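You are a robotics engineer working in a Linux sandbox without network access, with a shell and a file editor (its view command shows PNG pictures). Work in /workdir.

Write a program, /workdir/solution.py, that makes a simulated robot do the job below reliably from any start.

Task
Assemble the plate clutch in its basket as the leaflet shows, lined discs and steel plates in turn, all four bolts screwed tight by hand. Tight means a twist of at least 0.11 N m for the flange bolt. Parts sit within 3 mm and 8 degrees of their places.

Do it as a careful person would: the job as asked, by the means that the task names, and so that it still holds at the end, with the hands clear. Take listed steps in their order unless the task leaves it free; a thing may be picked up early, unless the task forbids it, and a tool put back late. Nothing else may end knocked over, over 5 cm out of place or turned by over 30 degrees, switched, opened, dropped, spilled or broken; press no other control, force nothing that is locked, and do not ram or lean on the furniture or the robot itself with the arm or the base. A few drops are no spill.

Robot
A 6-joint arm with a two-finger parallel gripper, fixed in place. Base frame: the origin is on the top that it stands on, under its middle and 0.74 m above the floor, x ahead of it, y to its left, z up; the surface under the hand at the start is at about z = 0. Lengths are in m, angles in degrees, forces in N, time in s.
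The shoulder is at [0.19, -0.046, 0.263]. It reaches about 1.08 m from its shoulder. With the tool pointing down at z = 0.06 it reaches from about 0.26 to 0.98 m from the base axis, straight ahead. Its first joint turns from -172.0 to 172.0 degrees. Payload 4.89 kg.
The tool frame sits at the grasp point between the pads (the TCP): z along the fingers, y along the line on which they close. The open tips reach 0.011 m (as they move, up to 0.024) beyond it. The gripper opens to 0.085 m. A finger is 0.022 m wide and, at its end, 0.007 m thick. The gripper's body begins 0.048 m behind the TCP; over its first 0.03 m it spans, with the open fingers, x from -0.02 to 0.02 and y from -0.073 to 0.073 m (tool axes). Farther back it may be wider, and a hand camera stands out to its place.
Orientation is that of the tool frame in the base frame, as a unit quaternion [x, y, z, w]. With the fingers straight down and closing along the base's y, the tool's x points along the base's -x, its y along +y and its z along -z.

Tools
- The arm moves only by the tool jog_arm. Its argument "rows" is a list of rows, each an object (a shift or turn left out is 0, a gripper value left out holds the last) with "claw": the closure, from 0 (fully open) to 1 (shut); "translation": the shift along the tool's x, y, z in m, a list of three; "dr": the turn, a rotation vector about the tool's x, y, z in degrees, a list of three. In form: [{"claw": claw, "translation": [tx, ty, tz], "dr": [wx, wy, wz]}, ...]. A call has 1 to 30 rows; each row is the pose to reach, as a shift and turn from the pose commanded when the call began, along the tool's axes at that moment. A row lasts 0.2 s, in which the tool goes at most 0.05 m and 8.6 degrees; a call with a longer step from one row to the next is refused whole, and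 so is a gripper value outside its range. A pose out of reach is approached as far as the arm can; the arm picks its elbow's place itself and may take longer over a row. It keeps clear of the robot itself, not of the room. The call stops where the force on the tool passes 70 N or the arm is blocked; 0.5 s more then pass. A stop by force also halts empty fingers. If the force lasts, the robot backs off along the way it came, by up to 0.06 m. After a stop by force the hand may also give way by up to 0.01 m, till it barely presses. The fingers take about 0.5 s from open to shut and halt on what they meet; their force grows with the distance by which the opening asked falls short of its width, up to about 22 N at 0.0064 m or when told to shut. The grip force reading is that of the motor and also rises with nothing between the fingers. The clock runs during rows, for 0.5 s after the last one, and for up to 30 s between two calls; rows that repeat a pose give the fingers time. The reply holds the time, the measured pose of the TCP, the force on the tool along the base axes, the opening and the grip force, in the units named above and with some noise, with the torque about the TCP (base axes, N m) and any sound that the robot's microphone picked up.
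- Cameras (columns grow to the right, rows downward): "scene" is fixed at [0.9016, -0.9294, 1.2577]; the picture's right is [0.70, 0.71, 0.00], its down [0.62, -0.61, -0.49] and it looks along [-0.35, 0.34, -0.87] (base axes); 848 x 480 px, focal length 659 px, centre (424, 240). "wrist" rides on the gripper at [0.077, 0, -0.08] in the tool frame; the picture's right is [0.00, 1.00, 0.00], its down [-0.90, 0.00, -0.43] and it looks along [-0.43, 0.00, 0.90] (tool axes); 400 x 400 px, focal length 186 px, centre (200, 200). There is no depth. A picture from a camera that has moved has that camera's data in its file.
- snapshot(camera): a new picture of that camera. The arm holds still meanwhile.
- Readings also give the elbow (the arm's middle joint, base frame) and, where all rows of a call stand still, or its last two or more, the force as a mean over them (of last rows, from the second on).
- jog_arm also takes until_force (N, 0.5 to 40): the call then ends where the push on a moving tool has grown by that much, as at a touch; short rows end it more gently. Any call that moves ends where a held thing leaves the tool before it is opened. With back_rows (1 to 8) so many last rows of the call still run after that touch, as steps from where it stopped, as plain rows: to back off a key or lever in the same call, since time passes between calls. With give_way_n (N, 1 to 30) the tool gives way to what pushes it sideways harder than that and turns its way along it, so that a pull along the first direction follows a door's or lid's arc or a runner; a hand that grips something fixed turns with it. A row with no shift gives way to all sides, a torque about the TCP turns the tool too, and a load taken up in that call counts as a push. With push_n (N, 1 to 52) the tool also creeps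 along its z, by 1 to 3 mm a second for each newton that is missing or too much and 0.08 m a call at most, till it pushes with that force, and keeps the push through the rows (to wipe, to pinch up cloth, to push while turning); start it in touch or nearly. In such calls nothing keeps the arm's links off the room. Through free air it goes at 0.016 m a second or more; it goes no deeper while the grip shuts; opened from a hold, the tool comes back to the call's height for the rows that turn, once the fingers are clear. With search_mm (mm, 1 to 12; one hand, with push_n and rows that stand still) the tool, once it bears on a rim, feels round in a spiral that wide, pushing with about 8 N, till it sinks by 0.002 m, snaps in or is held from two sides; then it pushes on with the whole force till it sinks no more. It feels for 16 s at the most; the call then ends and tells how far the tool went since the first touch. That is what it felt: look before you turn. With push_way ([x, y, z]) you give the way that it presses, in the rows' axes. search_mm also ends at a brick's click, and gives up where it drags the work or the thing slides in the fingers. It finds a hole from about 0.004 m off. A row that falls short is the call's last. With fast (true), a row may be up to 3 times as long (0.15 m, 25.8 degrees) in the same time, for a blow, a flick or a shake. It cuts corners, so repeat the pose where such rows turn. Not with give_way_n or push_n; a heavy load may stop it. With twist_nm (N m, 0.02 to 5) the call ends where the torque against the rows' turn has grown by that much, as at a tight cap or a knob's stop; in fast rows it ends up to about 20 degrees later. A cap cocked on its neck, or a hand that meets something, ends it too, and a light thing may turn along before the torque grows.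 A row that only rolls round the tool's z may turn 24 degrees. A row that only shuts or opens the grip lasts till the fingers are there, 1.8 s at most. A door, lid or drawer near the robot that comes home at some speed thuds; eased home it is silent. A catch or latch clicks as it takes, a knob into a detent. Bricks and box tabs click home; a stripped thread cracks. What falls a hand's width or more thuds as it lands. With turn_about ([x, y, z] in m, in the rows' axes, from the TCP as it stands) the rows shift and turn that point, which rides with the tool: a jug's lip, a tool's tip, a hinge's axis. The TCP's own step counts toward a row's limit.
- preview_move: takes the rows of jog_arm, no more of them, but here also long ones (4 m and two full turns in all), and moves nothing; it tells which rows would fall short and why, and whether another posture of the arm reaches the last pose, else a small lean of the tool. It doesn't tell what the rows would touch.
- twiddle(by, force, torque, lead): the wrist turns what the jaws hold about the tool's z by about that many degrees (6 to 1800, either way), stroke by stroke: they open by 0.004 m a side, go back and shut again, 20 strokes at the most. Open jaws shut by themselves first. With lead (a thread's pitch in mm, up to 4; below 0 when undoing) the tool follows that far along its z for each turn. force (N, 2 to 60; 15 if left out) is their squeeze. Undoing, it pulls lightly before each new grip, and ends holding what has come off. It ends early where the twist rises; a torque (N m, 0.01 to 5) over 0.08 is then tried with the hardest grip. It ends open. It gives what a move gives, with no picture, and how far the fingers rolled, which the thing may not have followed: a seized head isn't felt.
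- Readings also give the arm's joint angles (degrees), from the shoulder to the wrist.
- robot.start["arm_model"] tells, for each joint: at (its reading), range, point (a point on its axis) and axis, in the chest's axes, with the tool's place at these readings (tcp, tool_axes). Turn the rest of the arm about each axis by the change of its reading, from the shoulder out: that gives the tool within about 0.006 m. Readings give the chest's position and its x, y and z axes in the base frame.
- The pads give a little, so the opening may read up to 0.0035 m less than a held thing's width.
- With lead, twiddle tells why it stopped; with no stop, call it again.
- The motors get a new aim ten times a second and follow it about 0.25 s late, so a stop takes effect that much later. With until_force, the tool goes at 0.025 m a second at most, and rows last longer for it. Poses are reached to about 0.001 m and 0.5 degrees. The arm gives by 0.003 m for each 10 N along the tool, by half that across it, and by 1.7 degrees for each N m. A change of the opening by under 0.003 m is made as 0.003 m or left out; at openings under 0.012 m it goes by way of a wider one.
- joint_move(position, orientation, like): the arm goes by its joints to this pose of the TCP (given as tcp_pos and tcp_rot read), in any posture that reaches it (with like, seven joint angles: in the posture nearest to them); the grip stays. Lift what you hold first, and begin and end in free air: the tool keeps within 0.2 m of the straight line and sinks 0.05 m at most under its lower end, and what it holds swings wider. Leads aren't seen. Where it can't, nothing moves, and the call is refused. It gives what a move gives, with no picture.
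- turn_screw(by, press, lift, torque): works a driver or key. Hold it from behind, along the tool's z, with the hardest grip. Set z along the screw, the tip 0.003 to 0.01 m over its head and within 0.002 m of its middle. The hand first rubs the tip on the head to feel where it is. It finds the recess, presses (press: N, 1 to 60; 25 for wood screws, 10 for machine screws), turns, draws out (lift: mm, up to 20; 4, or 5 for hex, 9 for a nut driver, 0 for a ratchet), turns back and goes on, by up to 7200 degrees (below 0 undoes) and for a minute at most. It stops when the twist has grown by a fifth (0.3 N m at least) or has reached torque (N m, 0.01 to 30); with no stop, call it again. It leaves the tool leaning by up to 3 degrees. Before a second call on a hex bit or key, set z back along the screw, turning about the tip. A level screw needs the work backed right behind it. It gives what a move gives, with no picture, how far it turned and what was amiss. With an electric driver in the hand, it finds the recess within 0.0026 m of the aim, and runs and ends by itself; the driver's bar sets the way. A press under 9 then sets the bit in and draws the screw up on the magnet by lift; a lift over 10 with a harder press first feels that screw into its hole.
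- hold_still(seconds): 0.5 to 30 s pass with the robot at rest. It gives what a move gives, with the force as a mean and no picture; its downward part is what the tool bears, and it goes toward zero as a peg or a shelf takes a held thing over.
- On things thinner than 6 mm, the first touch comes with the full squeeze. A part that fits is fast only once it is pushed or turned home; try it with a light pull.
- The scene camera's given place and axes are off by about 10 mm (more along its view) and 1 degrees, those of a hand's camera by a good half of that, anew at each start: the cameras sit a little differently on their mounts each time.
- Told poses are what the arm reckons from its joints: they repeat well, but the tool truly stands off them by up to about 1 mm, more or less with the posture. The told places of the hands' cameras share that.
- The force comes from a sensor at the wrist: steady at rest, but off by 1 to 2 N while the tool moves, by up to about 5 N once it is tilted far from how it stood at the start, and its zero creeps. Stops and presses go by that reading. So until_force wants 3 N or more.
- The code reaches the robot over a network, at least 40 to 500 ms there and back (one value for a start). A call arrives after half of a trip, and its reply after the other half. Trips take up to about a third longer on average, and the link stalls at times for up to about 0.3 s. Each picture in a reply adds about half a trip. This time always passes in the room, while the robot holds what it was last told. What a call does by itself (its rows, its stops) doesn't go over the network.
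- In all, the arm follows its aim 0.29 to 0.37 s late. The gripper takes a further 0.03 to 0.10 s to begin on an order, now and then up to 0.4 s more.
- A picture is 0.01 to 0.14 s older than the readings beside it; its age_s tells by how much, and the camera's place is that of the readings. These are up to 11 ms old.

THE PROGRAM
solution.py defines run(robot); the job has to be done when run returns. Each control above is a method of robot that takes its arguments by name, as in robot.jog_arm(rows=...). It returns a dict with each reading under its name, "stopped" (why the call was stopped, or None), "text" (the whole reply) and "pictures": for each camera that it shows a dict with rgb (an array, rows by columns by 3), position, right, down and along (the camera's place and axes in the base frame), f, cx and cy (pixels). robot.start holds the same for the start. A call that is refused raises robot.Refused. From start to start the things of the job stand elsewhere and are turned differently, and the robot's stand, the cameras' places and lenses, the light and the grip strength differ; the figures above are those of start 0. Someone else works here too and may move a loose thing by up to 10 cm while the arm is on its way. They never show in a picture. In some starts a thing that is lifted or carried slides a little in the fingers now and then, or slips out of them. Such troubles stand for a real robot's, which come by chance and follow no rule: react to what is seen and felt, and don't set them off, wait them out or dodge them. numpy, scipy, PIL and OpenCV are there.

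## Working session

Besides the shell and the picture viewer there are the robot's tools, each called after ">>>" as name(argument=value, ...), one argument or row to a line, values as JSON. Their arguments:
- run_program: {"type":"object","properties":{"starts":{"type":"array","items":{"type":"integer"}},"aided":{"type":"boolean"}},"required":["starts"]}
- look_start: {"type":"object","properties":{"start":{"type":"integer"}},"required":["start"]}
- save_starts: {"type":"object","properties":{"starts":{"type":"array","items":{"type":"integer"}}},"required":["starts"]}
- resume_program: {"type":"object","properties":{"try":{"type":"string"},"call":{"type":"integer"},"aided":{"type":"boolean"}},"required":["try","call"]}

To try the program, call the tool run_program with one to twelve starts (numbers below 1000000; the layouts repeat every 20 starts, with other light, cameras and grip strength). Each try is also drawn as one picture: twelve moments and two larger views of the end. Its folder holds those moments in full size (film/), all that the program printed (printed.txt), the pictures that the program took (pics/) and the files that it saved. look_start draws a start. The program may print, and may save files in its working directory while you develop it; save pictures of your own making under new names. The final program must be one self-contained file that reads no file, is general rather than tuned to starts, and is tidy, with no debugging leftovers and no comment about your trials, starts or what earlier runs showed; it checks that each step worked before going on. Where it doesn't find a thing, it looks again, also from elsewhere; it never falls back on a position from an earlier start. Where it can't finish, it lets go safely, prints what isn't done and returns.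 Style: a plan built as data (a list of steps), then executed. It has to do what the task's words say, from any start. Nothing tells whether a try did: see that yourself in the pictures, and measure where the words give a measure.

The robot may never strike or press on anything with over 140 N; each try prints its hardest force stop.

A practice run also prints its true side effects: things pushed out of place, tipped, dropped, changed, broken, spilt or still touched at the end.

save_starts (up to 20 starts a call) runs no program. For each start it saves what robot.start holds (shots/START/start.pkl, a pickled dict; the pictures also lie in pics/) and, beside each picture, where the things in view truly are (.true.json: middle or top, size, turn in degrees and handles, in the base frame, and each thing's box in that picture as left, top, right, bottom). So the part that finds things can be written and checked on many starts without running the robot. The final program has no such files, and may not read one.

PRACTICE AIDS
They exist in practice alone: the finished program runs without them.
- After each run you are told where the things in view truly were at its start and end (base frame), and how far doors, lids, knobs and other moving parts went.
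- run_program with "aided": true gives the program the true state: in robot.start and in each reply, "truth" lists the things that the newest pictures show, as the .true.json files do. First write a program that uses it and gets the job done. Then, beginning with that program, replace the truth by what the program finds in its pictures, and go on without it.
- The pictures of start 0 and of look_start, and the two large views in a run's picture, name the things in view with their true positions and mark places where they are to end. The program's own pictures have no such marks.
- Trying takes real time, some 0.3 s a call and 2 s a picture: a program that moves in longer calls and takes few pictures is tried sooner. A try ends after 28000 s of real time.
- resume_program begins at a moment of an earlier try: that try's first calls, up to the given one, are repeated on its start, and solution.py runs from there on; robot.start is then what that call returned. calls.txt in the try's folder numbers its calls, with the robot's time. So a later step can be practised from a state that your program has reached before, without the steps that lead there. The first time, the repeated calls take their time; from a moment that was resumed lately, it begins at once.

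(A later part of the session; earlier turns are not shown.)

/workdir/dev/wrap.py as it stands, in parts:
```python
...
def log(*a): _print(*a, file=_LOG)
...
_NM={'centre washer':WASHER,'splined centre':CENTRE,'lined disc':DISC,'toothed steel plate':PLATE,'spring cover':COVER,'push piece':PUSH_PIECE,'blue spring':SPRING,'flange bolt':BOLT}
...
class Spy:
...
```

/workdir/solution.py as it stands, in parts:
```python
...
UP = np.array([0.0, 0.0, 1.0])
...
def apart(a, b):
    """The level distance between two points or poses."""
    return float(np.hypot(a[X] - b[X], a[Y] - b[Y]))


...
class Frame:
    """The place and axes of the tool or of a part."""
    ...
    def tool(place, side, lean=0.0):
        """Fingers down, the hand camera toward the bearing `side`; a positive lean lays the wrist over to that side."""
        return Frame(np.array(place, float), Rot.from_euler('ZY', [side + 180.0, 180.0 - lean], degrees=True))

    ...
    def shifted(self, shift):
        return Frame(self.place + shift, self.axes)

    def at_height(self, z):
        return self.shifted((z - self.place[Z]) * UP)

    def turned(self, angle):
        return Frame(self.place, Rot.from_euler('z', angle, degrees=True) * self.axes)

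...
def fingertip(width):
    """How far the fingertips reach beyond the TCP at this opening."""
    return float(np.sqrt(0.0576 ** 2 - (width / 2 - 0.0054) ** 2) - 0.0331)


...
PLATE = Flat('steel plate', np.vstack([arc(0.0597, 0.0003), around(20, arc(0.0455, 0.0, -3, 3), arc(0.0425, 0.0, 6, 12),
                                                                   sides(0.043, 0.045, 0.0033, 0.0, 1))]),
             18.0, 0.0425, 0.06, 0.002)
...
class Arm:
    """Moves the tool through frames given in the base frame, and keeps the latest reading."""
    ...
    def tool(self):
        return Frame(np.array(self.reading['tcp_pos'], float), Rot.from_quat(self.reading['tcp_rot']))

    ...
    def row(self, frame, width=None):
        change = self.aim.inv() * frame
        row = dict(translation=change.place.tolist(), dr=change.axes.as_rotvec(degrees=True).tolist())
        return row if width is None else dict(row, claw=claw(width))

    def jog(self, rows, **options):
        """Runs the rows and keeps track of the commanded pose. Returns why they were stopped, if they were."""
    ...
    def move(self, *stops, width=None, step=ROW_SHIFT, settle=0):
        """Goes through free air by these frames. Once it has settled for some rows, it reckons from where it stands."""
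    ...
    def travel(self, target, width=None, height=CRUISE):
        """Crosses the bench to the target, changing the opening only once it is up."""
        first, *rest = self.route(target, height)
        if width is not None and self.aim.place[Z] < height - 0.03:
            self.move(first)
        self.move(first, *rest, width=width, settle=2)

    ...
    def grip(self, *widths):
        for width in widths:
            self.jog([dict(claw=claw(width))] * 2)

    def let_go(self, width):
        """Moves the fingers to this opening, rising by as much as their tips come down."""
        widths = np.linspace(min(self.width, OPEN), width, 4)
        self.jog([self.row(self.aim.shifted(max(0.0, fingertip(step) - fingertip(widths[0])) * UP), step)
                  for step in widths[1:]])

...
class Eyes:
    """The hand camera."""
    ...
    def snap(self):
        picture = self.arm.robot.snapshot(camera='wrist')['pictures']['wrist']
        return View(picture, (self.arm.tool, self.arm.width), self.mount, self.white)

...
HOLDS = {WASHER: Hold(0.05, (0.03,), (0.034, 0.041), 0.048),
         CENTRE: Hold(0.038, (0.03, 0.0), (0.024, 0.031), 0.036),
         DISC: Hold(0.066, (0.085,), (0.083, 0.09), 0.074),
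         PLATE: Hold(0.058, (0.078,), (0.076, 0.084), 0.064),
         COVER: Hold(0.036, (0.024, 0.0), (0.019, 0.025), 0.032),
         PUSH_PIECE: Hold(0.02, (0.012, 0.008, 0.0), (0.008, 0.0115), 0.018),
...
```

```bash
cd /workdir && for r in 003 004 005 006 007; do echo == $r; grep -n "def run" -A28 runs/${r}_start0/solution.py | grep -i -v "snap" | grep "0\.06[0-9]\|0\.07[0-9]\|0\.08[0-9]\|0\.05[0-9]" | cut -c1-150 | head -8; done; sed 's/mean force.*//' runs/006_start0/log.txt | cut -c1-130 | head -20; sed 's/mean force.*//' runs/007_start0/log.txt | cut -c1-130 | head -24
```

```text
== 003
== 004
59-        for j, (x, z) in enumerate(((0.11, 0.19), (0.17, 0.085))):
== 005
78-    a.rel([0, 0, 0.020 + tip(0.026) - 0.085], step=0.004, until_force=5, tag='down')
87-    a.go([*D, 0.13], R0, w=0.062)
== 006
62-    a.go([*D, 0.13], R0, w=0.062)
63-    a.go([*D, 0.0165 + tip(0.062)], R0, hold=1, tag='d')
64-    for w in (0.070, 0.074, 0.078, 0.082, 0.085):
== 007
63-        w0, w1, z0, w2 = (0.066, 0.085, 0.033, 0.074) if disc else (0.058, 0.078, 0.0355, 0.064)
70-        a.go([*B, 0.076 + tip(w1)], R0, step=0.004, until_force=4, tag='down')
2 d p [ 508.5 -576.4   34.4] F [0.1, 0.6, 0.5] T [-0.08, 0.01, 0.04] w 61.9 g 0.0
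3 open 0.07 p [ 508.6 -576.3   35.4] F [-0.1, 0.3, 0.7] T [-0.05, 0.0, 0.04] w 69.1 g 0.1 
4 open 0.074 p [ 508.6 -576.3   35.4] F [0.0, 0.2, 0.8] T [-0.03, 0.0, 0.04] w 74.0 g 0.1 
5 open 0.078 p [ 508.5 -576.5   34.5] F [0.3, 0.3, 0.8] T [-0.05, 0.06, 0.05] w 78.5 g 0.1 
6 open 0.082 p [ 508.5 -576.5   34.7] F [0.3, 0.2, 1.1] T [-0.06, 0.03, 0.06] w 82.1 g 0.1 
7 open 0.085 p [ 508.5 -576.5   34.6] F [0.3, 0.3, 0.1] T [-0.04, 0.03, 0.05] w 85.7 g 0.0 
9 lift p [ 507.7 -577.    84.6] F [-0.3, 0.5, -0.8] T [-0.05, -0.06, 0.0] w 85.7 g 0.1 
[0.2 0.  0. ] [-0.2 -0.  -0.1]
[0.4 0.  0. ] [ 0.4  1.  -0.2]
[0.6 0.  0. ] [ 0.1  0.9 -0.2]
[0.8 0.  0. ] [0.7 0.1 0.8]
[1. 0. 0.] [0.5 0.2 0.7]
[1.2 0.  0. ] [0.3 0.2 0.8]
[1.4 0.  0. ] [0.1 0.2 0.8]
[1.6 0.  0. ] [-0.1  0.2  0.8]
[1.4 0.  0. ] [0.1 0.2 0.8]
[1.2 0.  0. ] [0.3 0.2 0.8]
[1. 0. 0.] [0.5 0.2 0.8]
[0.8 0.  0. ] [0.7 0.2 0.8]
[0.6 0.  0. ] [0.9 0.2 0.8]
3 d0 p [ 508.3 -576.1   34.1] F [0.3, 0.7, 0.9] w 86.0 g 0.0 
5 over p [ 347.8 -364.8  105.3] F [0.4, 0.1, -0.1] w 85.7 g 0.1 
7 down p [ 347.2 -365.9   87.1] F [0.2, 0.5, -0.1] w 85.1 g 0.0
8 release p [ 347.4 -365.6   91.4] F [0.3, 0.4, -0.5] w 74.0 g 0.0
13 p0 p [ 506.9 -153.5   35. ] F [-0.1, 0.4, 0.7] w 78.8 g 0.1 
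15 over p [ 347.3 -365.1  104.5] F [0.1, 0.9, -0.8] w 78.8 g 0.0 
17 down p [ 347.4 -365.2   88.9] F [0.4, 0.8, -0.2] w 78.8 g 0.0
18 release p [ 347.2 -365.1   93.5] F [0.2, 0.6, 0.0] w 64.1 g 0.2
23 d1 p [ 337.8 -576.1   32.3] F [0.5, 0.7, -0.1] w 86.8 g 0.1 
25 over p [ 347.8 -364.9  105. ] F [0.3, 0.6, -0.3] w 86.8 g 0.1 
26 down p [ 347.8 -365.2   86.9] F [0.4, 0.2, -0.3] w 86.8 g 0.0
27 release p [ 347.6 -365.    90.9] F [0.0, 0.3, -0.1] w 73.3 g 0.0
32 p1 p [ 337.6 -154.4   36.6] F [0.5, -0.6, 3.5] w 79.6 g 0.0 
34 over p [ 348.1 -365.2  104.2] F [0.4, 0.8, 0.0] w 78.5 g 0.1 
35 down p [ 348.2 -365.    89.2] F [0.2, 1.1, 0.1] w 78.5 g 0.1
36 release p [ 348.3 -364.9   93.6] F [0.1, 1.1, 0.2] w 64.4 g 0.0
41 d2 p [ 507.5 -720.1   32.4] F [-0.2, 0.9, 0.4] w 87.1 g 0.0 
43 over p [ 348.3 -365.   105.4] F [0.3, 0.6, 0.2] w 87.1 g 0.0 
44 down p [ 348.4 -364.9   87.3] F [0.6, 0.8, -0.4] w 87.1 g 0.1
45 release p [ 348.3 -364.5   91.7] F [0.1, 0.6, -0.3] w 74.0 g 0.1
50 p2 p [338.1  -9.8  53.1] F [0.7, 0.8, 0.1] w 77.9 g 0.0 
52 over p [ 346.8 -365.7  112. ] F [0.3, 0.6, 0.2] w 77.9 g 0.0 
53 down p [ 346.7 -365.5   94.5] F [0.3, 0.6, 0.4] w 77.9 g 0.0
54 release p [ 346.8 -365.4   99.3] F [0.1, 0.7, -0.2] w 64.1 g 0.0
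```

```bash
cd /workdir && cat > dev/exp_ring.py <<'E'
def run(robot):
    robot = Spy(robot); arm = Arm(robot); eyes = Eyes(arm)
    T = robot.start['truth']; par = int(robot.start['pictures']['scene']['rgb'].sum()) % 2
    def near(name, p): return min((t for t in Spy.truth if t['name'] == name), key=lambda t: apart(t['centre'], p))
    trials = {'toothed steel plate': [(8.5, 78, 0), (11.5, 78, 0), (11.5, 75, 0), (10, 75, 0), (13, 75, 0), (11.5, 76, 1), (10, 72, 0), (8.5, 74, 0), (7, 72, 0), (8.5, 71, 0), (11.5, 82, 1)],
              'lined disc': [(6.3, 81, 0), (6.3, 78, 0), (8, 81, 0), (9.5, 81, 0), (9.5, 85, 0), (8, 85, 0), (11, 82, 0), (9.5, 83, 1)]}
    for name, ts in trials.items():
        part = _NM[name]; hold = HOLDS[part]
        cs = [t['centre'] for t in T if t['name'] == name]
        p = np.array(min(cs, key=lambda c: abs(c[1] + 0.39) - c[0]))
        for k, (over, w, comp) in enumerate(ts):
            side = 0 if (k + par) % 2 else 60
            try:
                arm.travel(Frame.tool(p * [1, 1, 0] + 0.065 * UP, side), hold.before, 0.065 if k else 0.165)
                eyes.snap(); t = near(name, p); p = np.array(t['centre'])
                f = Frame.tool([p[0], p[1], 0.024 + part.height / 2 + over / 1000], side)
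                arm.move(f, step=0.012, settle=1)
                if comp:
                    c = 0.068 if part is PLATE else 0.075
                    arm.grip(c - 0.002)
                    ws = np.linspace(c, w / 1000, 3)
                    arm.jog([arm.row(f.shifted((fingertip(x) - fingertip(c)) * UP), x) for x in ws] + [arm.row(f.shifted((fingertip(w / 1000) - fingertip(c)) * UP))])
                else: arm.grip(w / 1000)
                F, w1 = arm.reading['ft_force'][2], arm.width
                up = f.shifted(0.06 * UP)
                arm.move(up, step=0.025)
                arm.move(up.shifted([0.045, 0, 0]), up.shifted([0.045, 0.09, 0]).turned(15), up)
                eyes.snap(); t = near(name, p); o = (np.array(t['centre']) - arm.tool.place) * 1000
                log('# TRIAL', name[:5], over, w, comp, 's%d' % side, 'F%.1f w%.1f/%.1f' % (F, w1 * 1000, arm.width * 1000), 'off %.0f %.0f %.0f' % tuple(o), 'tilt', t['tilt'], 'z0 %.0f' % (p[2] * 1000))
                down = f.at_height(0.026 + part.height / 2 - o[2] / 1000) if o[2] > -20 else f
                arm.move(down, step=0.015)
                arm.let_go(hold.after)
            except Trouble as e:
                log('# TRIAL', name[:5], over, w, comp, 'TROUBLE', e); arm.let_go(hold.before)
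E
cat src/*.py dev/wrap.py dev/exp_ring.py > solution.py; python3 -m py_compile solution.py
```

```text
(no output)
```

>>> run_program(
  starts=[102,103,116,117],
  aided=true,
)

```text
start 102: the program ran to its end; ended at 299 s after 179 calls; force stops 0; side effects: pc lined is still touched; picture: runs/024_start102/film.png
truly, at the start (base frame, m): centre washer middle [0.497, -0.38, 0.021], turned 90.0 degrees; splined centre middle [0.467, -0.485, 0.032], turned 90.0 degrees; lined disc middle [0.287, -0.626, 0.026], turned 90.0 degrees; toothed steel plate middle [0.287, -0.204, 0.025], turned 90.0 degrees; lined disc middle [0.287, -0.77, 0.026], turned 90.0 degrees; toothed steel plate middle [0.287, -0.06, 0.025], turned 90.0 degrees; lined disc middle [0.457, -0.626, 0.026], turned 90.0 degrees; toothed steel plate middle [0.457, -0.204, 0.025], turned 90.0 degrees; lined disc middle [0.457, -0.77, 0.026], turned 90.0 degrees; push piece middle [0.448, -0.365, 0.03], turned 19.0 degrees; spring cover middle [0.457, -0.06, 0.027], turned 90.0 degrees; blue spring middle [0.374, -0.525, 0.027], turned 90.0 degrees; blue spring middle [0.326, -0.525, 0.027], turned 90.0 degrees; blue spring middle [0.278, -0.525, 0.027], turned 90.0 degrees; blue spring middle [0.23, -0.525, 0.027], turned 90.0 degrees; flange bolt middle [0.439, -0.307, 0.022], turned -168.0 degrees
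truly, at the end (base frame, m): centre washer middle [0.497, -0.38, 0.021], turned 90.0 degrees; splined centre middle [0.467, -0.485, 0.032], turned 90.0 degrees; lined disc middle [0.287, -0.626, 0.026], turned 90.0 degrees; toothed steel plate middle [0.287, -0.204, 0.025], turned 90.0 degrees; lined disc middle [0.287, -0.77, 0.026], turned 90.0 degrees; toothed steel plate middle [0.287, -0.06, 0.025], turned 90.0 degrees; lined disc middle [0.441, -0.613, 0.026], turned 94.0 degrees; toothed steel plate middle [0.46, -0.196, 0.025], turned 29.0 degrees; lined disc middle [0.457, -0.77, 0.026], turned 90.0 degrees; push piece middle [0.448, -0.365, 0.03], turned 19.0 degrees; spring cover middle [0.457, -0.06, 0.027], turned 90.0 degrees; flange bolt middle [0.439, -0.312, 0.022], turned -112.0 degrees; flange bolt middle [0.398, -0.373, 0.022], turned 117.0 degrees; flange bolt middle [0.298, -0.305, 0.026], turned 90.0 degrees; flange bolt middle [0.25, -0.305, 0.026], turned 90.0 degrees; plate clutch board middle [0.372, -0.415, 0.014], turned 90.0 degrees

start 103: the program ran to its end; ended at 307 s after 178 calls; force stops 0; side effects: pc lined is still touched; picture: runs/024_start103/film.png
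truly, at the start (base frame, m): centre washer middle [0.497, -0.38, 0.021], turned 90.0 degrees; splined centre middle [0.467, -0.485, 0.032], turned 90.0 degrees; lined disc middle [0.287, -0.626, 0.026], turned 90.0 degrees; toothed steel plate middle [0.287, -0.204, 0.025], turned 90.0 degrees; lined disc middle [0.287, -0.77, 0.026], turned 90.0 degrees; toothed steel plate middle [0.287, -0.06, 0.025], turned 90.0 degrees; lined disc middle [0.457, -0.626, 0.026], turned 90.0 degrees; toothed steel plate middle [0.457, -0.204, 0.025], turned 90.0 degrees; lined disc middle [0.457, -0.77, 0.026], turned 90.0 degrees; push piece middle [0.45, -0.323, 0.03], turned -86.0 degrees; spring cover middle [0.457, -0.06, 0.027], turned 90.0 degrees; blue spring middle [0.374, -0.525, 0.027], turned 90.0 degrees; blue spring middle [0.414, -0.346, 0.027], turned 90.0 degrees; blue spring middle [0.278, -0.525, 0.027], turned 90.0 degrees; blue spring middle [0.341, -0.533, 0.027], turned -45.0 degrees; flange bolt middle [0.403, -0.381, 0.022], turned 26.0 degrees
truly, at the end (base frame, m): centre washer middle [0.497, -0.38, 0.021], turned 90.0 degrees; splined centre middle [0.467, -0.485, 0.032], turned 90.0 degrees; lined disc middle [0.287, -0.626, 0.026], turned 90.0 degrees; toothed steel plate middle [0.287, -0.204, 0.025], turned 90.0 degrees; lined disc middle [0.287, -0.77, 0.026], turned 90.0 degrees; toothed steel plate middle [0.287, -0.06, 0.025], turned 90.0 degrees; lined disc middle [0.462, -0.629, 0.026], turned 92.0 degrees; toothed steel plate middle [0.463, -0.198, 0.025], turned 90.0 degrees; lined disc middle [0.457, -0.77, 0.026], turned 90.0 degrees; push piece middle [0.45, -0.323, 0.03], turned -86.0 degrees; spring cover middle [0.457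, -0.06, 0.027], turned 90.0 degrees; blue spring middle [0.414, -0.346, 0.027], turned 90.0 degrees; blue spring middle [0.278, -0.525, 0.027], turned 90.0 degrees; flange bolt middle [0.402, -0.375, 0.022], turned 83.0 degrees; flange bolt middle [0.346, -0.305, 0.026], turned 90.0 degrees; flange bolt middle [0.298, -0.305, 0.026], turned 90.0 degrees

start 116: the program ran to its end; ended at 267 s after 178 calls; force stops 0; side effects: none; picture: runs/024_start116/film.png
truly, at the start (base frame, m): centre washer middle [0.547, -0.33, 0.021], turned 90.0 degrees; splined centre middle [0.517, -0.435, 0.032], turned 90.0 degrees; lined disc middle [0.337, -0.576, 0.026], turned 90.0 degrees; toothed steel plate middle [0.337, -0.154, 0.025], turned 90.0 degrees; lined disc middle [0.337, -0.72, 0.026], turned 90.0 degrees; toothed steel plate middle [0.337, -0.01, 0.025], turned 90.0 degrees; lined disc middle [0.507, -0.576, 0.026], turned 90.0 degrees; toothed steel plate middle [0.507, -0.154, 0.025], turned 90.0 degrees; lined disc middle [0.507, -0.72, 0.026], turned 90.0 degrees; push piece middle [0.535, -0.286, 0.03], turned -165.0 degrees; spring cover middle [0.507, -0.01, 0.027], turned 90.0 degrees; blue spring middle [0.395, -0.481, 0.027], turned -102.0 degrees; blue spring middle [0.485, -0.343, 0.027], turned 171.0 degrees; blue spring middle [0.447, -0.346, 0.027], turned 165.0 degrees; blue spring middle [0.28, -0.475, 0.027], turned 90.0 degrees; flange bolt middle [0.495, -0.306, 0.022], turned -44.0 degrees
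truly, at the end (base frame, m): centre washer middle [0.547, -0.33, 0.021], turned 90.0 degrees; splined centre middle [0.517, -0.435, 0.032], turned 90.0 degrees; lined disc middle [0.337, -0.576, 0.026], turned 90.0 degrees; toothed steel plate middle [0.337, -0.154, 0.025], turned 90.0 degrees; lined disc middle [0.337, -0.72, 0.026], turned 90.0 degrees; toothed steel plate middle [0.337, -0.01, 0.025], turned 90.0 degrees; lined disc middle [0.505, -0.578, 0.026], turned 93.0 degrees; toothed steel plate middle [0.502, -0.157, 0.025], turned 85.0 degrees; lined disc middle [0.507, -0.72, 0.026], turned 90.0 degrees; push piece middle [0.535, -0.286, 0.03], turned -165.0 degrees; spring cover middle [0.507, -0.01, 0.027], turned 90.0 degrees; blue spring middle [0.485, -0.343, 0.027], turned 171.0 degrees; blue spring middle [0.447, -0.346, 0.027], turned 165.0 degrees; blue spring middle [0.28, -0.475, 0.027], turned 90.0 degrees; flange bolt middle [0.495, -0.306, 0.022], turned -44.0 degrees; flange bolt middle [0.396, -0.255, 0.026], turned 90.0 degrees

start 117: the program ran to its end; ended at 306 s after 180 calls; force stops 0; side effects: none; picture: runs/024_start117/film.png
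truly, at the start (base frame, m): centre washer middle [0.447, -0.38, 0.021], turned 90.0 degrees; splined centre middle [0.437, -0.475, 0.032], turned -3.0 degrees; lined disc middle [0.237, -0.626, 0.026], turned 90.0 degrees; toothed steel plate middle [0.237, -0.204, 0.025], turned 90.0 degrees; lined disc middle [0.237, -0.77, 0.026], turned 90.0 degrees; toothed steel plate middle [0.237, -0.06, 0.025], turned 90.0 degrees; lined disc middle [0.407, -0.626, 0.026], turned 90.0 degrees; toothed steel plate middle [0.407, -0.204, 0.025], turned 90.0 degrees; lined disc middle [0.407, -0.77, 0.026], turned 90.0 degrees; push piece middle [0.38, -0.355, 0.03], turned -70.0 degrees; spring cover middle [0.407, -0.06, 0.027], turned 90.0 degrees; blue spring middle [0.324, -0.525, 0.027], turned 90.0 degrees; blue spring middle [0.276, -0.525, 0.027], turned 90.0 degrees; blue spring middle [0.161, -0.532, 0.027], turned -24.0 degrees; blue spring middle [0.344, -0.426, 0.027], turned -80.0 degrees; flange bolt middle [0.344, -0.305, 0.026], turned 90.0 degrees
truly, at the end (base frame, m): centre washer middle [0.447, -0.38, 0.021], turned 90.0 degrees; splined centre middle [0.437, -0.475, 0.032], turned -3.0 degrees; lined disc middle [0.237, -0.626, 0.026], turned 90.0 degrees; toothed steel plate middle [0.237, -0.204, 0.025], turned 90.0 degrees; lined disc middle [0.237, -0.77, 0.026], turned 90.0 degrees; toothed steel plate middle [0.237, -0.06, 0.025], turned 90.0 degrees; lined disc middle [0.4, -0.613, 0.026], turned 92.0 degrees; toothed steel plate middle [0.401, -0.191, 0.025], turned 88.0 degrees; lined disc middle [0.407, -0.77, 0.026], turned 90.0 degrees; push piece middle [0.38, -0.355, 0.03], turned -70.0 degrees; spring cover middle [0.407,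 -0.06, 0.027], turned 90.0 degrees; blue spring middle [0.324, -0.525, 0.027], turned 90.0 degrees; blue spring middle [0.344, -0.426, 0.027], turned -80.0 degrees; flange bolt middle [0.344, -0.305, 0.026], turned 90.0 degrees; flange bolt middle [0.296, -0.305, 0.026], turned 90.0 degrees; flange bolt middle [0.248, -0.305, 0.026], turned 90.0 degrees
```

```bash
cd /workdir; grep -h TRIAL runs/024_start*/log.txt | sed 's/# TRIAL //' | sort -s -k1,4 | cut -c1-100
```

```text
lined 11 82 0 s60 F2.4 w82.7/82.7 off -1 -1 -70 tilt 0 z0 26
lined 11 82 0 s60 F1.3 w83.0/83.0 off 2 -2 -70 tilt 0 z0 26
lined 11 82 0 s60 F0.1 w82.4/82.4 off -1 -0 -11 tilt 1 z0 26
lined 11 82 0 s0 F2.2 w83.1/82.8 off 1 2 -71 tilt 0 z0 26
lined 6.3 78 0 s0 F-0.1 w78.3/78.3 off 0 -0 -4 tilt 2 z0 26
lined 6.3 78 0 s0 F-0.1 w79.2/79.2 off -1 0 -4 tilt 0 z0 26
lined 6.3 78 0 s0 F-0.1 w78.0/78.0 off -0 0 -4 tilt 2 z0 26
lined 6.3 78 0 s60 F0.0 w78.9/78.9 off -0 -0 -4 tilt 1 z0 26
lined 6.3 81 0 s60 F0.1 w82.3/82.3 off -0 0 -2 tilt 0 z0 26
lined 6.3 81 0 s60 F0.9 w81.9/81.6 off 0 2 -66 tilt 0 z0 26
lined 6.3 81 0 s60 F-0.2 w81.6/81.6 off -1 -0 -2 tilt 1 z0 26
lined 6.3 81 0 s0 F0.4 w81.9/81.6 off 1 -0 -66 tilt 0 z0 26
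lined 8 81 0 s60 F1.8 w80.4/80.4 off 0 -0 -8 tilt 1 z0 26
lined 8 81 0 s60 F2.7 w80.2/79.9 off 1 0 -9 tilt 0 z0 26
lined 8 81 0 s60 F0.9 w81.2/81.2 off -0 -0 -7 tilt 0 z0 26
lined 8 81 0 s0 F0.4 w81.6/81.6 off 0 -0 -8 tilt 1 z0 26
lined 8 85 0 s0 F0.8 w86.1/86.1 off 1 -1 -8 tilt 0 z0 26
lined 8 85 0 s0 F1.5 w86.0/85.7 off -0 0 -8 tilt 0 z0 26
lined 8 85 0 s0 F0.7 w85.6/85.6 off -1 -1 -8 tilt 0 z0 26
lined 8 85 0 s60 F2.2 w85.5/85.2 off -3 2 -68 tilt 0 z0 26
lined 9.5 81 0 s0 F0.9 w80.8/80.4 off -0 -0 -10 tilt 1 z0 26
lined 9.5 81 0 s0 F1.2 w80.9/80.2 off 0 -0 -10 tilt 0 z0 26
lined 9.5 81 0 s0 F0.8 w81.2/80.8 off 0 -0 -10 tilt 0 z0 26
lined 9.5 81 0 s60 F0.2 w81.3/81.3 off -0 0 -9 tilt 0 z0 26
lined 9.5 83 1 s0 F1.9 w83.2/82.7 off 1 -0 -8 tilt 0 z0 26
lined 9.5 83 1 s0 F3.7 w83.6/83.0 off -0 -0 -68 tilt 0 z0 26
lined 9.5 83 1 s0 F2.3 w83.2/82.8 off -1 0 -7 tilt 0 z0 26
lined 9.5 83 1 s60 F2.4 w84.0/83.7 off 1 0 -8 tilt 0 z0 26
lined 9.5 85 0 s60 F2.7 w85.7/85.3 off -1 1 -69 tilt 0 z0 26
lined 9.5 85 0 s60 F1.7 w85.3/85.3 off 0 2 -9 tilt 0 z0 26
lined 9.5 85 0 s60 F1.2 w84.8/84.8 off -0 0 -9 tilt 0 z0 26
lined 9.5 85 0 s0 F2.5 w85.5/85.2 off 3 -2 -69 tilt 0 z0 26
tooth 10 72 0 s60 F1.4 w72.0/72.0 off 0 1 -11 tilt 0 z0 25
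tooth 10 72 0 s60 F0.8 w73.1/72.4 off 0 0 -70 tilt 0 z0 25
tooth 10 72 0 s60 F1.9 w71.6/71.6 off -1 -1 -11 tilt 0 z0 25
tooth 10 72 0 s0 F1.2 w71.7/71.7 off 0 -0 -11 tilt 0 z0 25
tooth 10 75 0 s0 F0.5 w75.6/75.2 off -1 -0 -10 tilt 0 z0 25
tooth 10 75 0 s0 F0.2 w74.8/74.8 off 0 -0 -10 tilt 0 z0 25
tooth 10 75 0 s0 F0.4 w74.8/74.4 off -0 0 -10 tilt 1 z0 25
tooth 10 75 0 s60 F-0.2 w75.3/75.3 off 0 -0 -11 tilt 1 z0 25
tooth 11.5 75 0 s60 F0.8 w74.8/74.8 off -0 -1 -12 tilt 0 z0 25
tooth 11.5 75 0 s60 F4.1 w76.2/75.1 off 1 -1 -71 tilt 0 z0 25
tooth 11.5 75 0 s60 F0.7 w75.2/74.8 off 1 1 -11 tilt 0 z0 25
tooth 11.5 75 0 s0 F0.1 w74.7/74.7 off -0 0 -12 tilt 0 z0 25
tooth 11.5 76 1 s0 F4.4 w77.3/76.0 off 1 -1 -10 tilt 0 z0 38
tooth 11.5 76 1 s0 F0.1 w77.2/77.2 off 0 1 -10 tilt 0 z0 25
tooth 11.5 76 1 s0 F1.6 w77.2/76.8 off 0 -1 -9 tilt 0 z0 25
tooth 11.5 76 1 s60 F-0.4 w77.1/76.8 off -0 0 -10 tilt 0 z0 25
tooth 11.5 78 0 s0 F4.3 w79.2/78.8 off 1 2 -71 tilt 0 z0 25
tooth 11.5 78 0 s0 F7.3 w79.2/77.9 off 0 2 -71 tilt 0 z0 25
tooth 11.5 78 0 s0 F4.1 w78.4/78.0 off 1 -0 -72 tilt 0 z0 25
tooth 11.5 78 0 TROUBLE the part slipped out of the fingers
tooth 11.5 78 0 s60 F4.2 w78.9/78.0 off 1 -0 -71 tilt 0 z0 25
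tooth 11.5 78 0 TROUBLE the part slipped out of the fingers
tooth 11.5 82 1 s60 F0.6 w84.0/83.6 off -0 1 -7 tilt 0 z0 25
tooth 11.5 82 1 s60 F0.4 w84.3/84.0 off -1 1 -8 tilt 1 z0 25
tooth 11.5 82 1 s60 F2.7 w83.6/83.6 off -0 1 -8 tilt 2 z0 25
tooth 11.5 82 1 s0 F0.4 w84.0/84.0 off 1 -1 -6 tilt 0 z0 25
tooth 13 75 0 s60 F-0.2 w74.3/74.3 off 1 -0 -12 tilt 0 z0 25
tooth 13 75 0 s60 F0.2 w74.5/74.5 off 1 0 -12 tilt 1 z0 25
tooth 13 75 0 s60 F-0.4 w75.2/75.2 off -0 -1 -12 tilt 1 z0 25
tooth 13 75 0 s0 F-0.4 w74.7/74.7 off -1 -0 -12 tilt 1 z0 25
tooth 7 72 0 s60 F-0.2 w72.9/72.9 off 0 -0 -4 tilt 0 z0 25
tooth 7 72 0 s60 F0.3 w72.8/72.8 off -1 0 -4 tilt 0 z0 25
tooth 7 72 0 s60 F0.9 w72.8/72.4 off 0 0 -66 tilt 0 z0 25
tooth 7 72 0 s0 F0.4 w72.9/72.3 off 0 -0 -67 tilt 0 z0 25
tooth 8.5 71 0 s0 F-0.1 w72.0/72.0 off 0 -0 -5 tilt 1 z0 25
tooth 8.5 71 0 s0 F1.0 w71.7/70.7 off 1 1 -68 tilt 0 z0 25
tooth 8.5 71 0 s0 F2.0 w71.6/71.2 off 0 -0 -68 tilt 0 z0 25
tooth 8.5 71 0 s60 F0.3 w71.7/71.1 off -0 1 -68 tilt 0 z0 25
tooth 8.5 74 0 s0 F0.6 w74.8/73.9 off -1 2 -69 tilt 0 z0 25
tooth 8.5 74 0 s0 F0.2 w75.1/75.1 off 1 0 -6 tilt 2 z0 25
tooth 8.5 74 0 s0 F3.6 w71.6/70.8 off 0 0 -11 tilt 0 z0 25
tooth 8.5 74 0 s60 F0.4 w74.7/74.4 off 0 1 -68 tilt 0 z0 25
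tooth 8.5 78 0 s60 F0.4 w79.2/79.2 off 1 0 -9 tilt 0 z0 25
tooth 8.5 78 0 s60 F1.5 w79.6/79.2 off 0 0 -8 tilt 1 z0 25
tooth 8.5 78 0 s60 F-0.4 w79.6/79.6 off -1 -0 -8 tilt 0 z0 25
tooth 8.5 78 0 s0 F0.5 w78.9/78.9 off -0 0 -9 tilt 0 z0 25
```

```bash
cd /workdir && python3 - <<'E'
import re
s=open('dev/exp_ring.py').read()
i=s.index("    trials = {"); j=s.index("    for name, ts")
s=s[:i]+"    trials = {'toothed steel plate': [(o, w, 1) for rep in range(2) for o in (10, 11.5, 13) for w in (76, 79, 83)]}\n"+s[j:]
s=s.replace("side = 0 if (k + par) % 2 else 60","side = (0, 60, 120, -60)[(k + par) % 4]")
s=s.replace("f = Frame.tool([p[0], p[1],","f = Frame.tool([p[0], p[1],").replace("down = f.at_height(","down = f.shifted((np.array([*c0[:2], 0]) - f.place) * [1, 1, 0]).at_height(")
s=s.replace("        for k, (over","        c0 = p.copy()\n        for k, (over")
s=s.replace("                arm.move(down, step=0.015)","                if o[2] < -20: continue\n                arm.move(down.shifted(0.02 * UP), down, step=0.015)")
open('dev/exp_ring.py','w').write(s)
E
cat src/*.py dev/wrap.py dev/exp_ring.py > solution.py; python3 -m py_compile solution.py
```

```text
(no output)
```

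>>> run_program(
  starts=[103,116,117],
  aided=true,
)

```text
start 103: the program ran to its end; ended at 337 s after 180 calls; force stops 0; side effects: none; picture: runs/025_start103/film.png
truly, at the start (base frame, m): centre washer middle [0.497, -0.38, 0.021], turned 90.0 degrees; splined centre middle [0.467, -0.485, 0.032], turned 90.0 degrees; lined disc middle [0.287, -0.626, 0.026], turned 90.0 degrees; toothed steel plate middle [0.287, -0.204, 0.025], turned 90.0 degrees; lined disc middle [0.287, -0.77, 0.026], turned 90.0 degrees; toothed steel plate middle [0.287, -0.06, 0.025], turned 90.0 degrees; lined disc middle [0.457, -0.626, 0.026], turned 90.0 degrees; toothed steel plate middle [0.457, -0.204, 0.025], turned 90.0 degrees; lined disc middle [0.457, -0.77, 0.026], turned 90.0 degrees; push piece middle [0.45, -0.323, 0.03], turned -86.0 degrees; spring cover middle [0.457, -0.06, 0.027], turned 90.0 degrees; blue spring middle [0.374, -0.525, 0.027], turned 90.0 degrees; blue spring middle [0.414, -0.346, 0.027], turned 90.0 degrees; blue spring middle [0.278, -0.525, 0.027], turned 90.0 degrees; blue spring middle [0.341, -0.533, 0.027], turned -45.0 degrees; flange bolt middle [0.403, -0.381, 0.022], turned 26.0 degrees
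truly, at the end (base frame, m): centre washer middle [0.497, -0.38, 0.021], turned 90.0 degrees; splined centre middle [0.467, -0.485, 0.032], turned 90.0 degrees; lined disc middle [0.287, -0.626, 0.026], turned 90.0 degrees; toothed steel plate middle [0.287, -0.204, 0.025], turned 90.0 degrees; lined disc middle [0.287, -0.77, 0.026], turned 90.0 degrees; toothed steel plate middle [0.287, -0.06, 0.025], turned 90.0 degrees; lined disc middle [0.457, -0.626, 0.026], turned 90.0 degrees; toothed steel plate middle [0.458, -0.204, 0.025], turned 90.0 degrees; lined disc middle [0.457, -0.77, 0.026], turned 90.0 degrees; push piece middle [0.45, -0.323, 0.03], turned -86.0 degrees; spring cover middle [0.457, -0.06, 0.027], turned 90.0 degrees; blue spring middle [0.374, -0.525, 0.027], turned 90.0 degrees; blue spring middle [0.414, -0.346, 0.027], turned 90.0 degrees; blue spring middle [0.278, -0.525, 0.027], turned 90.0 degrees; blue spring middle [0.341, -0.533, 0.027], turned -45.0 degrees; flange bolt middle [0.402, -0.375, 0.022], turned 83.0 degrees

start 116: the program ran to its end; ended at 309 s after 185 calls; force stops 0; side effects: none; picture: runs/025_start116/film.png
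truly, at the start (base frame, m): centre washer middle [0.547, -0.33, 0.021], turned 90.0 degrees; splined centre middle [0.517, -0.435, 0.032], turned 90.0 degrees; lined disc middle [0.337, -0.576, 0.026], turned 90.0 degrees; toothed steel plate middle [0.337, -0.154, 0.025], turned 90.0 degrees; lined disc middle [0.337, -0.72, 0.026], turned 90.0 degrees; toothed steel plate middle [0.337, -0.01, 0.025], turned 90.0 degrees; lined disc middle [0.507, -0.576, 0.026], turned 90.0 degrees; toothed steel plate middle [0.507, -0.154, 0.025], turned 90.0 degrees; lined disc middle [0.507, -0.72, 0.026], turned 90.0 degrees; push piece middle [0.535, -0.286, 0.03], turned -165.0 degrees; spring cover middle [0.507, -0.01, 0.027], turned 90.0 degrees; blue spring middle [0.395, -0.481, 0.027], turned -102.0 degrees; blue spring middle [0.485, -0.343, 0.027], turned 171.0 degrees; blue spring middle [0.447, -0.346, 0.027], turned 165.0 degrees; blue spring middle [0.28, -0.475, 0.027], turned 90.0 degrees; flange bolt middle [0.495, -0.306, 0.022], turned -44.0 degrees
truly, at the end (base frame, m): centre washer middle [0.547, -0.33, 0.021], turned 90.0 degrees; splined centre middle [0.517, -0.435, 0.032], turned 90.0 degrees; lined disc middle [0.337, -0.576, 0.026], turned 90.0 degrees; toothed steel plate middle [0.337, -0.154, 0.025], turned 90.0 degrees; lined disc middle [0.337, -0.72, 0.026], turned 90.0 degrees; lined disc middle [0.507, -0.576, 0.026], turned 90.0 degrees; toothed steel plate middle [0.508, -0.154, 0.025], turned 91.0 degrees; lined disc middle [0.507, -0.72, 0.026], turned 90.0 degrees; push piece middle [0.535, -0.286, 0.03], turned -165.0 degrees; spring cover middle [0.507, -0.01, 0.027], turned 90.0 degrees; blue spring middle [0.395,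 -0.481, 0.027], turned -102.0 degrees; blue spring middle [0.485, -0.343, 0.027], turned 171.0 degrees; blue spring middle [0.447, -0.346, 0.027], turned 165.0 degrees; blue spring middle [0.28, -0.475, 0.027], turned 90.0 degrees; flange bolt middle [0.495, -0.306, 0.022], turned -44.0 degrees; flange bolt middle [0.396, -0.255, 0.026], turned 90.0 degrees

start 117: the program ran to its end; ended at 347 s after 181 calls; force stops 0; side effects: pc steel is still touched; picture: runs/025_start117/film.png
truly, at the start (base frame, m): centre washer middle [0.447, -0.38, 0.021], turned 90.0 degrees; splined centre middle [0.437, -0.475, 0.032], turned -3.0 degrees; lined disc middle [0.237, -0.626, 0.026], turned 90.0 degrees; toothed steel plate middle [0.237, -0.204, 0.025], turned 90.0 degrees; lined disc middle [0.237, -0.77, 0.026], turned 90.0 degrees; toothed steel plate middle [0.237, -0.06, 0.025], turned 90.0 degrees; lined disc middle [0.407, -0.626, 0.026], turned 90.0 degrees; toothed steel plate middle [0.407, -0.204, 0.025], turned 90.0 degrees; lined disc middle [0.407, -0.77, 0.026], turned 90.0 degrees; push piece middle [0.38, -0.355, 0.03], turned -70.0 degrees; spring cover middle [0.407, -0.06, 0.027], turned 90.0 degrees; blue spring middle [0.324, -0.525, 0.027], turned 90.0 degrees; blue spring middle [0.276, -0.525, 0.027], turned 90.0 degrees; blue spring middle [0.161, -0.532, 0.027], turned -24.0 degrees; blue spring middle [0.344, -0.426, 0.027], turned -80.0 degrees; flange bolt middle [0.344, -0.305, 0.026], turned 90.0 degrees
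truly, at the end (base frame, m): centre washer middle [0.447, -0.38, 0.021], turned 90.0 degrees; splined centre middle [0.437, -0.475, 0.032], turned -3.0 degrees; lined disc middle [0.237, -0.626, 0.026], turned 90.0 degrees; toothed steel plate middle [0.237, -0.204, 0.025], turned 90.0 degrees; lined disc middle [0.237, -0.77, 0.026], turned 90.0 degrees; toothed steel plate middle [0.237, -0.06, 0.025], turned 90.0 degrees; lined disc middle [0.407, -0.626, 0.026], turned 90.0 degrees; toothed steel plate middle [0.43, -0.203, 0.078], turned -87.0 degrees; lined disc middle [0.407, -0.77, 0.026], turned 90.0 degrees; push piece middle [0.38, -0.355, 0.03], turned -70.0 degrees; spring cover middle [0.407, -0.06, 0.027], turned 90.0 degrees; blue spring middle [0.324, -0.525, 0.027], turned 90.0 degrees; blue spring middle [0.276, -0.525, 0.027], turned 90.0 degrees; blue spring middle [0.161, -0.532, 0.027], turned -24.0 degrees; blue spring middle [0.344, -0.426, 0.027], turned -80.0 degrees; flange bolt middle [0.344, -0.305, 0.026], turned 90.0 degrees
```

```bash
cd /workdir; grep -h TRIAL runs/025_start*/log.txt | sed 's/# TRIAL tooth //; s/ z0 25//; s/ 1 s/ s/; s/off [-0-9]* [-0-9]* //; s/tilt /t/' | sort -s -k1,2 | awk '{k=$1" "$2; $1="";$2=""; a[k]=a[k]" |"$0} END{for(k in a) print k":"a[k]}' | sort
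```

```text
10 76: |  s0 F6.4 w77.2/75.5 -9 t0 |  1 TROUBLE the part slipped out of the fingers |  s60 F4.6 w77.2/76.0 -9 t0 |  s120 F3.7 w76.0/75.6 -9 t0 |  s60 F3.2 w77.1/76.8 -9 t0 |  s120 F4.3 w77.1/76.8 -9 t0
10 79: |  s60 F4.5 w81.3/79.9 -9 t0 |  s120 F4.0 w81.6/80.2 -8 t0 |  s120 F3.7 w80.4/80.0 -8 t0 |  s-60 F6.0 w77.2/76.8 -10 t0 |  s120 F3.7 w81.3/80.4 -8 t0 |  s-60 F4.0 w79.5/79.2 -9 t1
10 83: |  1 TROUBLE the part slipped out of the fingers |  1 TROUBLE the part slipped out of the fingers |  s-60 F3.3 w85.6/84.8 -6 t0 |  s0 F4.5 w84.8/84.0 -6 t0 |  s-60 F7.2 w81.9/80.7 -8 t0 |  s0 F18.2 w76.5/80.7 -8 t1 z0 50 |  1 TROUBLE the part slipped out of the fingers
11.5 76: |  s-60 F1.5 w77.2/76.8 -9 t0 |  s0 F2.4 w77.2/76.8 -9 t0 |  s0 F1.4 w75.6/75.6 -10 t0 |  s60 F1.7 w76.8/76.8 -10 t0 |  s0 F0.8 w76.8/77.1 -9 t0 |  s60 F5.5 w76.5/75.6 -14 t5 z0 51
11.5 79: |  s0 F0.9 w80.2/80.2 -9 t0 |  s60 F2.2 w80.9/80.9 -9 t0 |  s60 F-0.1 w80.0/80.0 -8 t0 |  s120 F1.8 w80.8/80.4 -8 t0 |  s60 F-0.4 w80.7/80.7 -8 t0 |  s120 F5.6 w80.1/79.2 -8 t0 z0 46
11.5 83: |  s60 F0.3 w85.3/85.3 -6 t0 |  s120 F1.1 w85.3/84.7 -7 t0 |  s120 F2.0 w85.2/84.8 -7 t0 |  1 TROUBLE the part slipped out of the fingers |  1 TROUBLE the part slipped out of the fingers |  s-60 F3.4 w83.7/83.7 -6 t1 z0 47
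13 76: |  s120 F0.6 w77.5/76.5 -11 t0 |  s-60 F0.4 w76.2/76.8 -12 t0 |  s-60 F2.3 w77.6/77.2 -11 t0 |  s0 F2.0 w76.0/75.6 -11 t0 |  s-60 F0.7 w77.7/77.7 -11 t0 |  1 TROUBLE the part slipped out of the fingers
13 79: |  s-60 F0.3 w80.2/80.2 -10 t0 |  s0 F1.3 w79.6/79.6 -11 t0 |  s0 F0.0 w79.2/79.2 -8 t0 |  s60 F0.2 w80.4/80.4 -11 t0 |  s0 F0.8 w80.1/80.1 -11 t0 |  s60 F-0.1 w79.2/79.2 -8 t0 z0 45 |  1 TROUBLE the part slipped out of the fingers
13 83: |  s0 F-0.1 w85.3/85.3 -6 t0 |  s60 F0.8 w84.7/84.7 -8 t1 |  s60 F0.9 w84.4/84.4 -8 t0 |  s120 F0.2 w84.8/84.8 -7 t0 |  s60 F0.0 w84.9/84.9 -9 t0 |  1 TROUBLE the part slipped out of the fingers
```

```bash
cd /workdir && grep -c TROUBLE runs/025_start*/log.txt; grep -B7 -m2 TROUBLE runs/025_start117/log.txt | sed 's/  */ /g' | cut -c1-170;  grep -B7 -m1 TROUBLE runs/025_start103/log.txt | sed 's/  */ /g' | cut -c1-170; grep -B6 -m1 TROUBLE runs/025_start116/log.txt | sed 's/  */ /g' | cut -c1-170
```

```text
runs/025_start103/log.txt:3
runs/025_start116/log.txt:1
runs/025_start117/log.txt:5
52 t99 3 [ 407.5 -204. 40. ] s59 l0 j70 F [-0.2, -0.2, -0.5] Tz -0.02 w64.5 g0
53 t103 12 [ 407. -204.9 64.7] s120 l0 j10 F [0.3, 0.1, 0.0] Tz -0.01 w58.8 g0
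54 SNAP
55 t105 4 [ 408.1 -203.9 36.6] s120 l0 j10 F [0.4, -0.4, 0.0] Tz 0.01 w58.5 g0
56 t106 2 [ 408.1 -203.9 36.8] s120 l0 j10 F [0.0, 0.0, 0.2] Tz 0.02 w66.3 g0
57 t109 4 [ 408.3 -203.8 36.8] s120 l0 j10 F [-2.2, 2.8, 14.5] Tz -0.03 w83.1 g7
58 t110 3 [ 408.1 -203.9 86.5] s120 l0 j10 F [-0.1, -0.3, -0.4] Tz 0.0 w81.3 g0 stopped in row 3: the held thing left the tool; the commanded pose is 
# TRIAL tooth 11.5 83 1 TROUBLE the part slipped out of the fingers
--
118 t231 4 [ 408.3 -196.7 34. ] s0 l1 j131 F [0.2, 1.8, 18.2] Tz -0.14 w76.5 g10
119 t232 3 [ 407.9 -196.3 91.6] s0 l1 j130 F [0.2, -0.1, -0.9] Tz -0.01 w80.7 g0
120 t235 8 [ 407.4 -195.9 91.7] s0 l1 j130 F [0.7, 0.2, -0.3] Tz 0.0 w80.7 g0
121 SNAP
# TRIAL tooth 10 83 1 s0 F18.2 w76.5/80.7 off -0 1 -8 tilt 1 z0 50
122 t237 5 [ 406.9 -203.3 32.3] s0 l1 j130 F [-0.5, 0.8, 3.7] Tz -0.01 w80.7 g0
123 t239 3 [ 406.9 -203.3 37.1] s-0 l1 j130 F [0.6, -0.3, 0.7] Tz -0.01 w63.6 g0 stopped in row 3: the held thing left the tool; the commanded pose is 
# TRIAL tooth 10 83 1 TROUBLE the part slipped out of the fingers
21 t37 3 [ 456.6 -204.3 40.4] s60 l0 j75 F [0.5, 0.4, 0.7] Tz -0.01 w65.3 g0
22 t40 12 [ 457.5 -205.5 65.1] s120 l0 j16 F [0.2, 0.2, 0.0] Tz -0.02 w58.5 g0
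23 SNAP
24 t42 4 [ 456.9 -204.3 34.8] s120 l0 j15 F [0.6, 0.1, 0.5] Tz 0.0 w58.5 g0
25 t44 2 [ 456.9 -204.3 34.8] s120 l0 j15 F [0.6, 0.2, 0.4] Tz 0.0 w66.0 g0
26 t46 4 [ 457.2 -203.6 30.7] s120 l0 j15 F [0.2, 0.8, 4.8] Tz -0.03 w85.7 g0
27 t48 3 [ 457.3 -203.2 83.7] s120 l0 j15 F [0.3, 1.0, -0.2] Tz -0.03 w83.3 g0 stopped in row 3: the held thing left the tool; the commanded pose is 
# TRIAL tooth 10 83 1 TROUBLE the part slipped out of the fingers
148 t250 4 [ 507. -153. 65.2] s-60 l0 j-156 F [-0.4, -0.4, 0.0] Tz 0.0 w58.8 g0
149 SNAP
150 t252 4 [ 507.1 -153.9 36.3] s-60 l0 j-155 F [-0.1, 0.0, 0.7] Tz 0.01 w58.8 g0
151 t253 2 [ 507.1 -153.8 36.3] s-60 l0 j-155 F [-0.3, 0.5, 0.8] Tz 0.0 w66.4 g0
152 t256 4 [ 507.6 -153.7 36.8] s-60 l0 j-156 F [-3.0, 3.2, 16.4] Tz -0.02 w82.0 g7
153 t257 3 [ 507.1 -153.9 86. ] s-60 l0 j-156 F [-0.3, -0.2, -0.6] Tz -0.02 w83.6 g0 stopped in row 3: the held thing left the tool; the commanded pose is 
# TRIAL tooth 11.5 83 1 TROUBLE the part slipped out of the fingers
```

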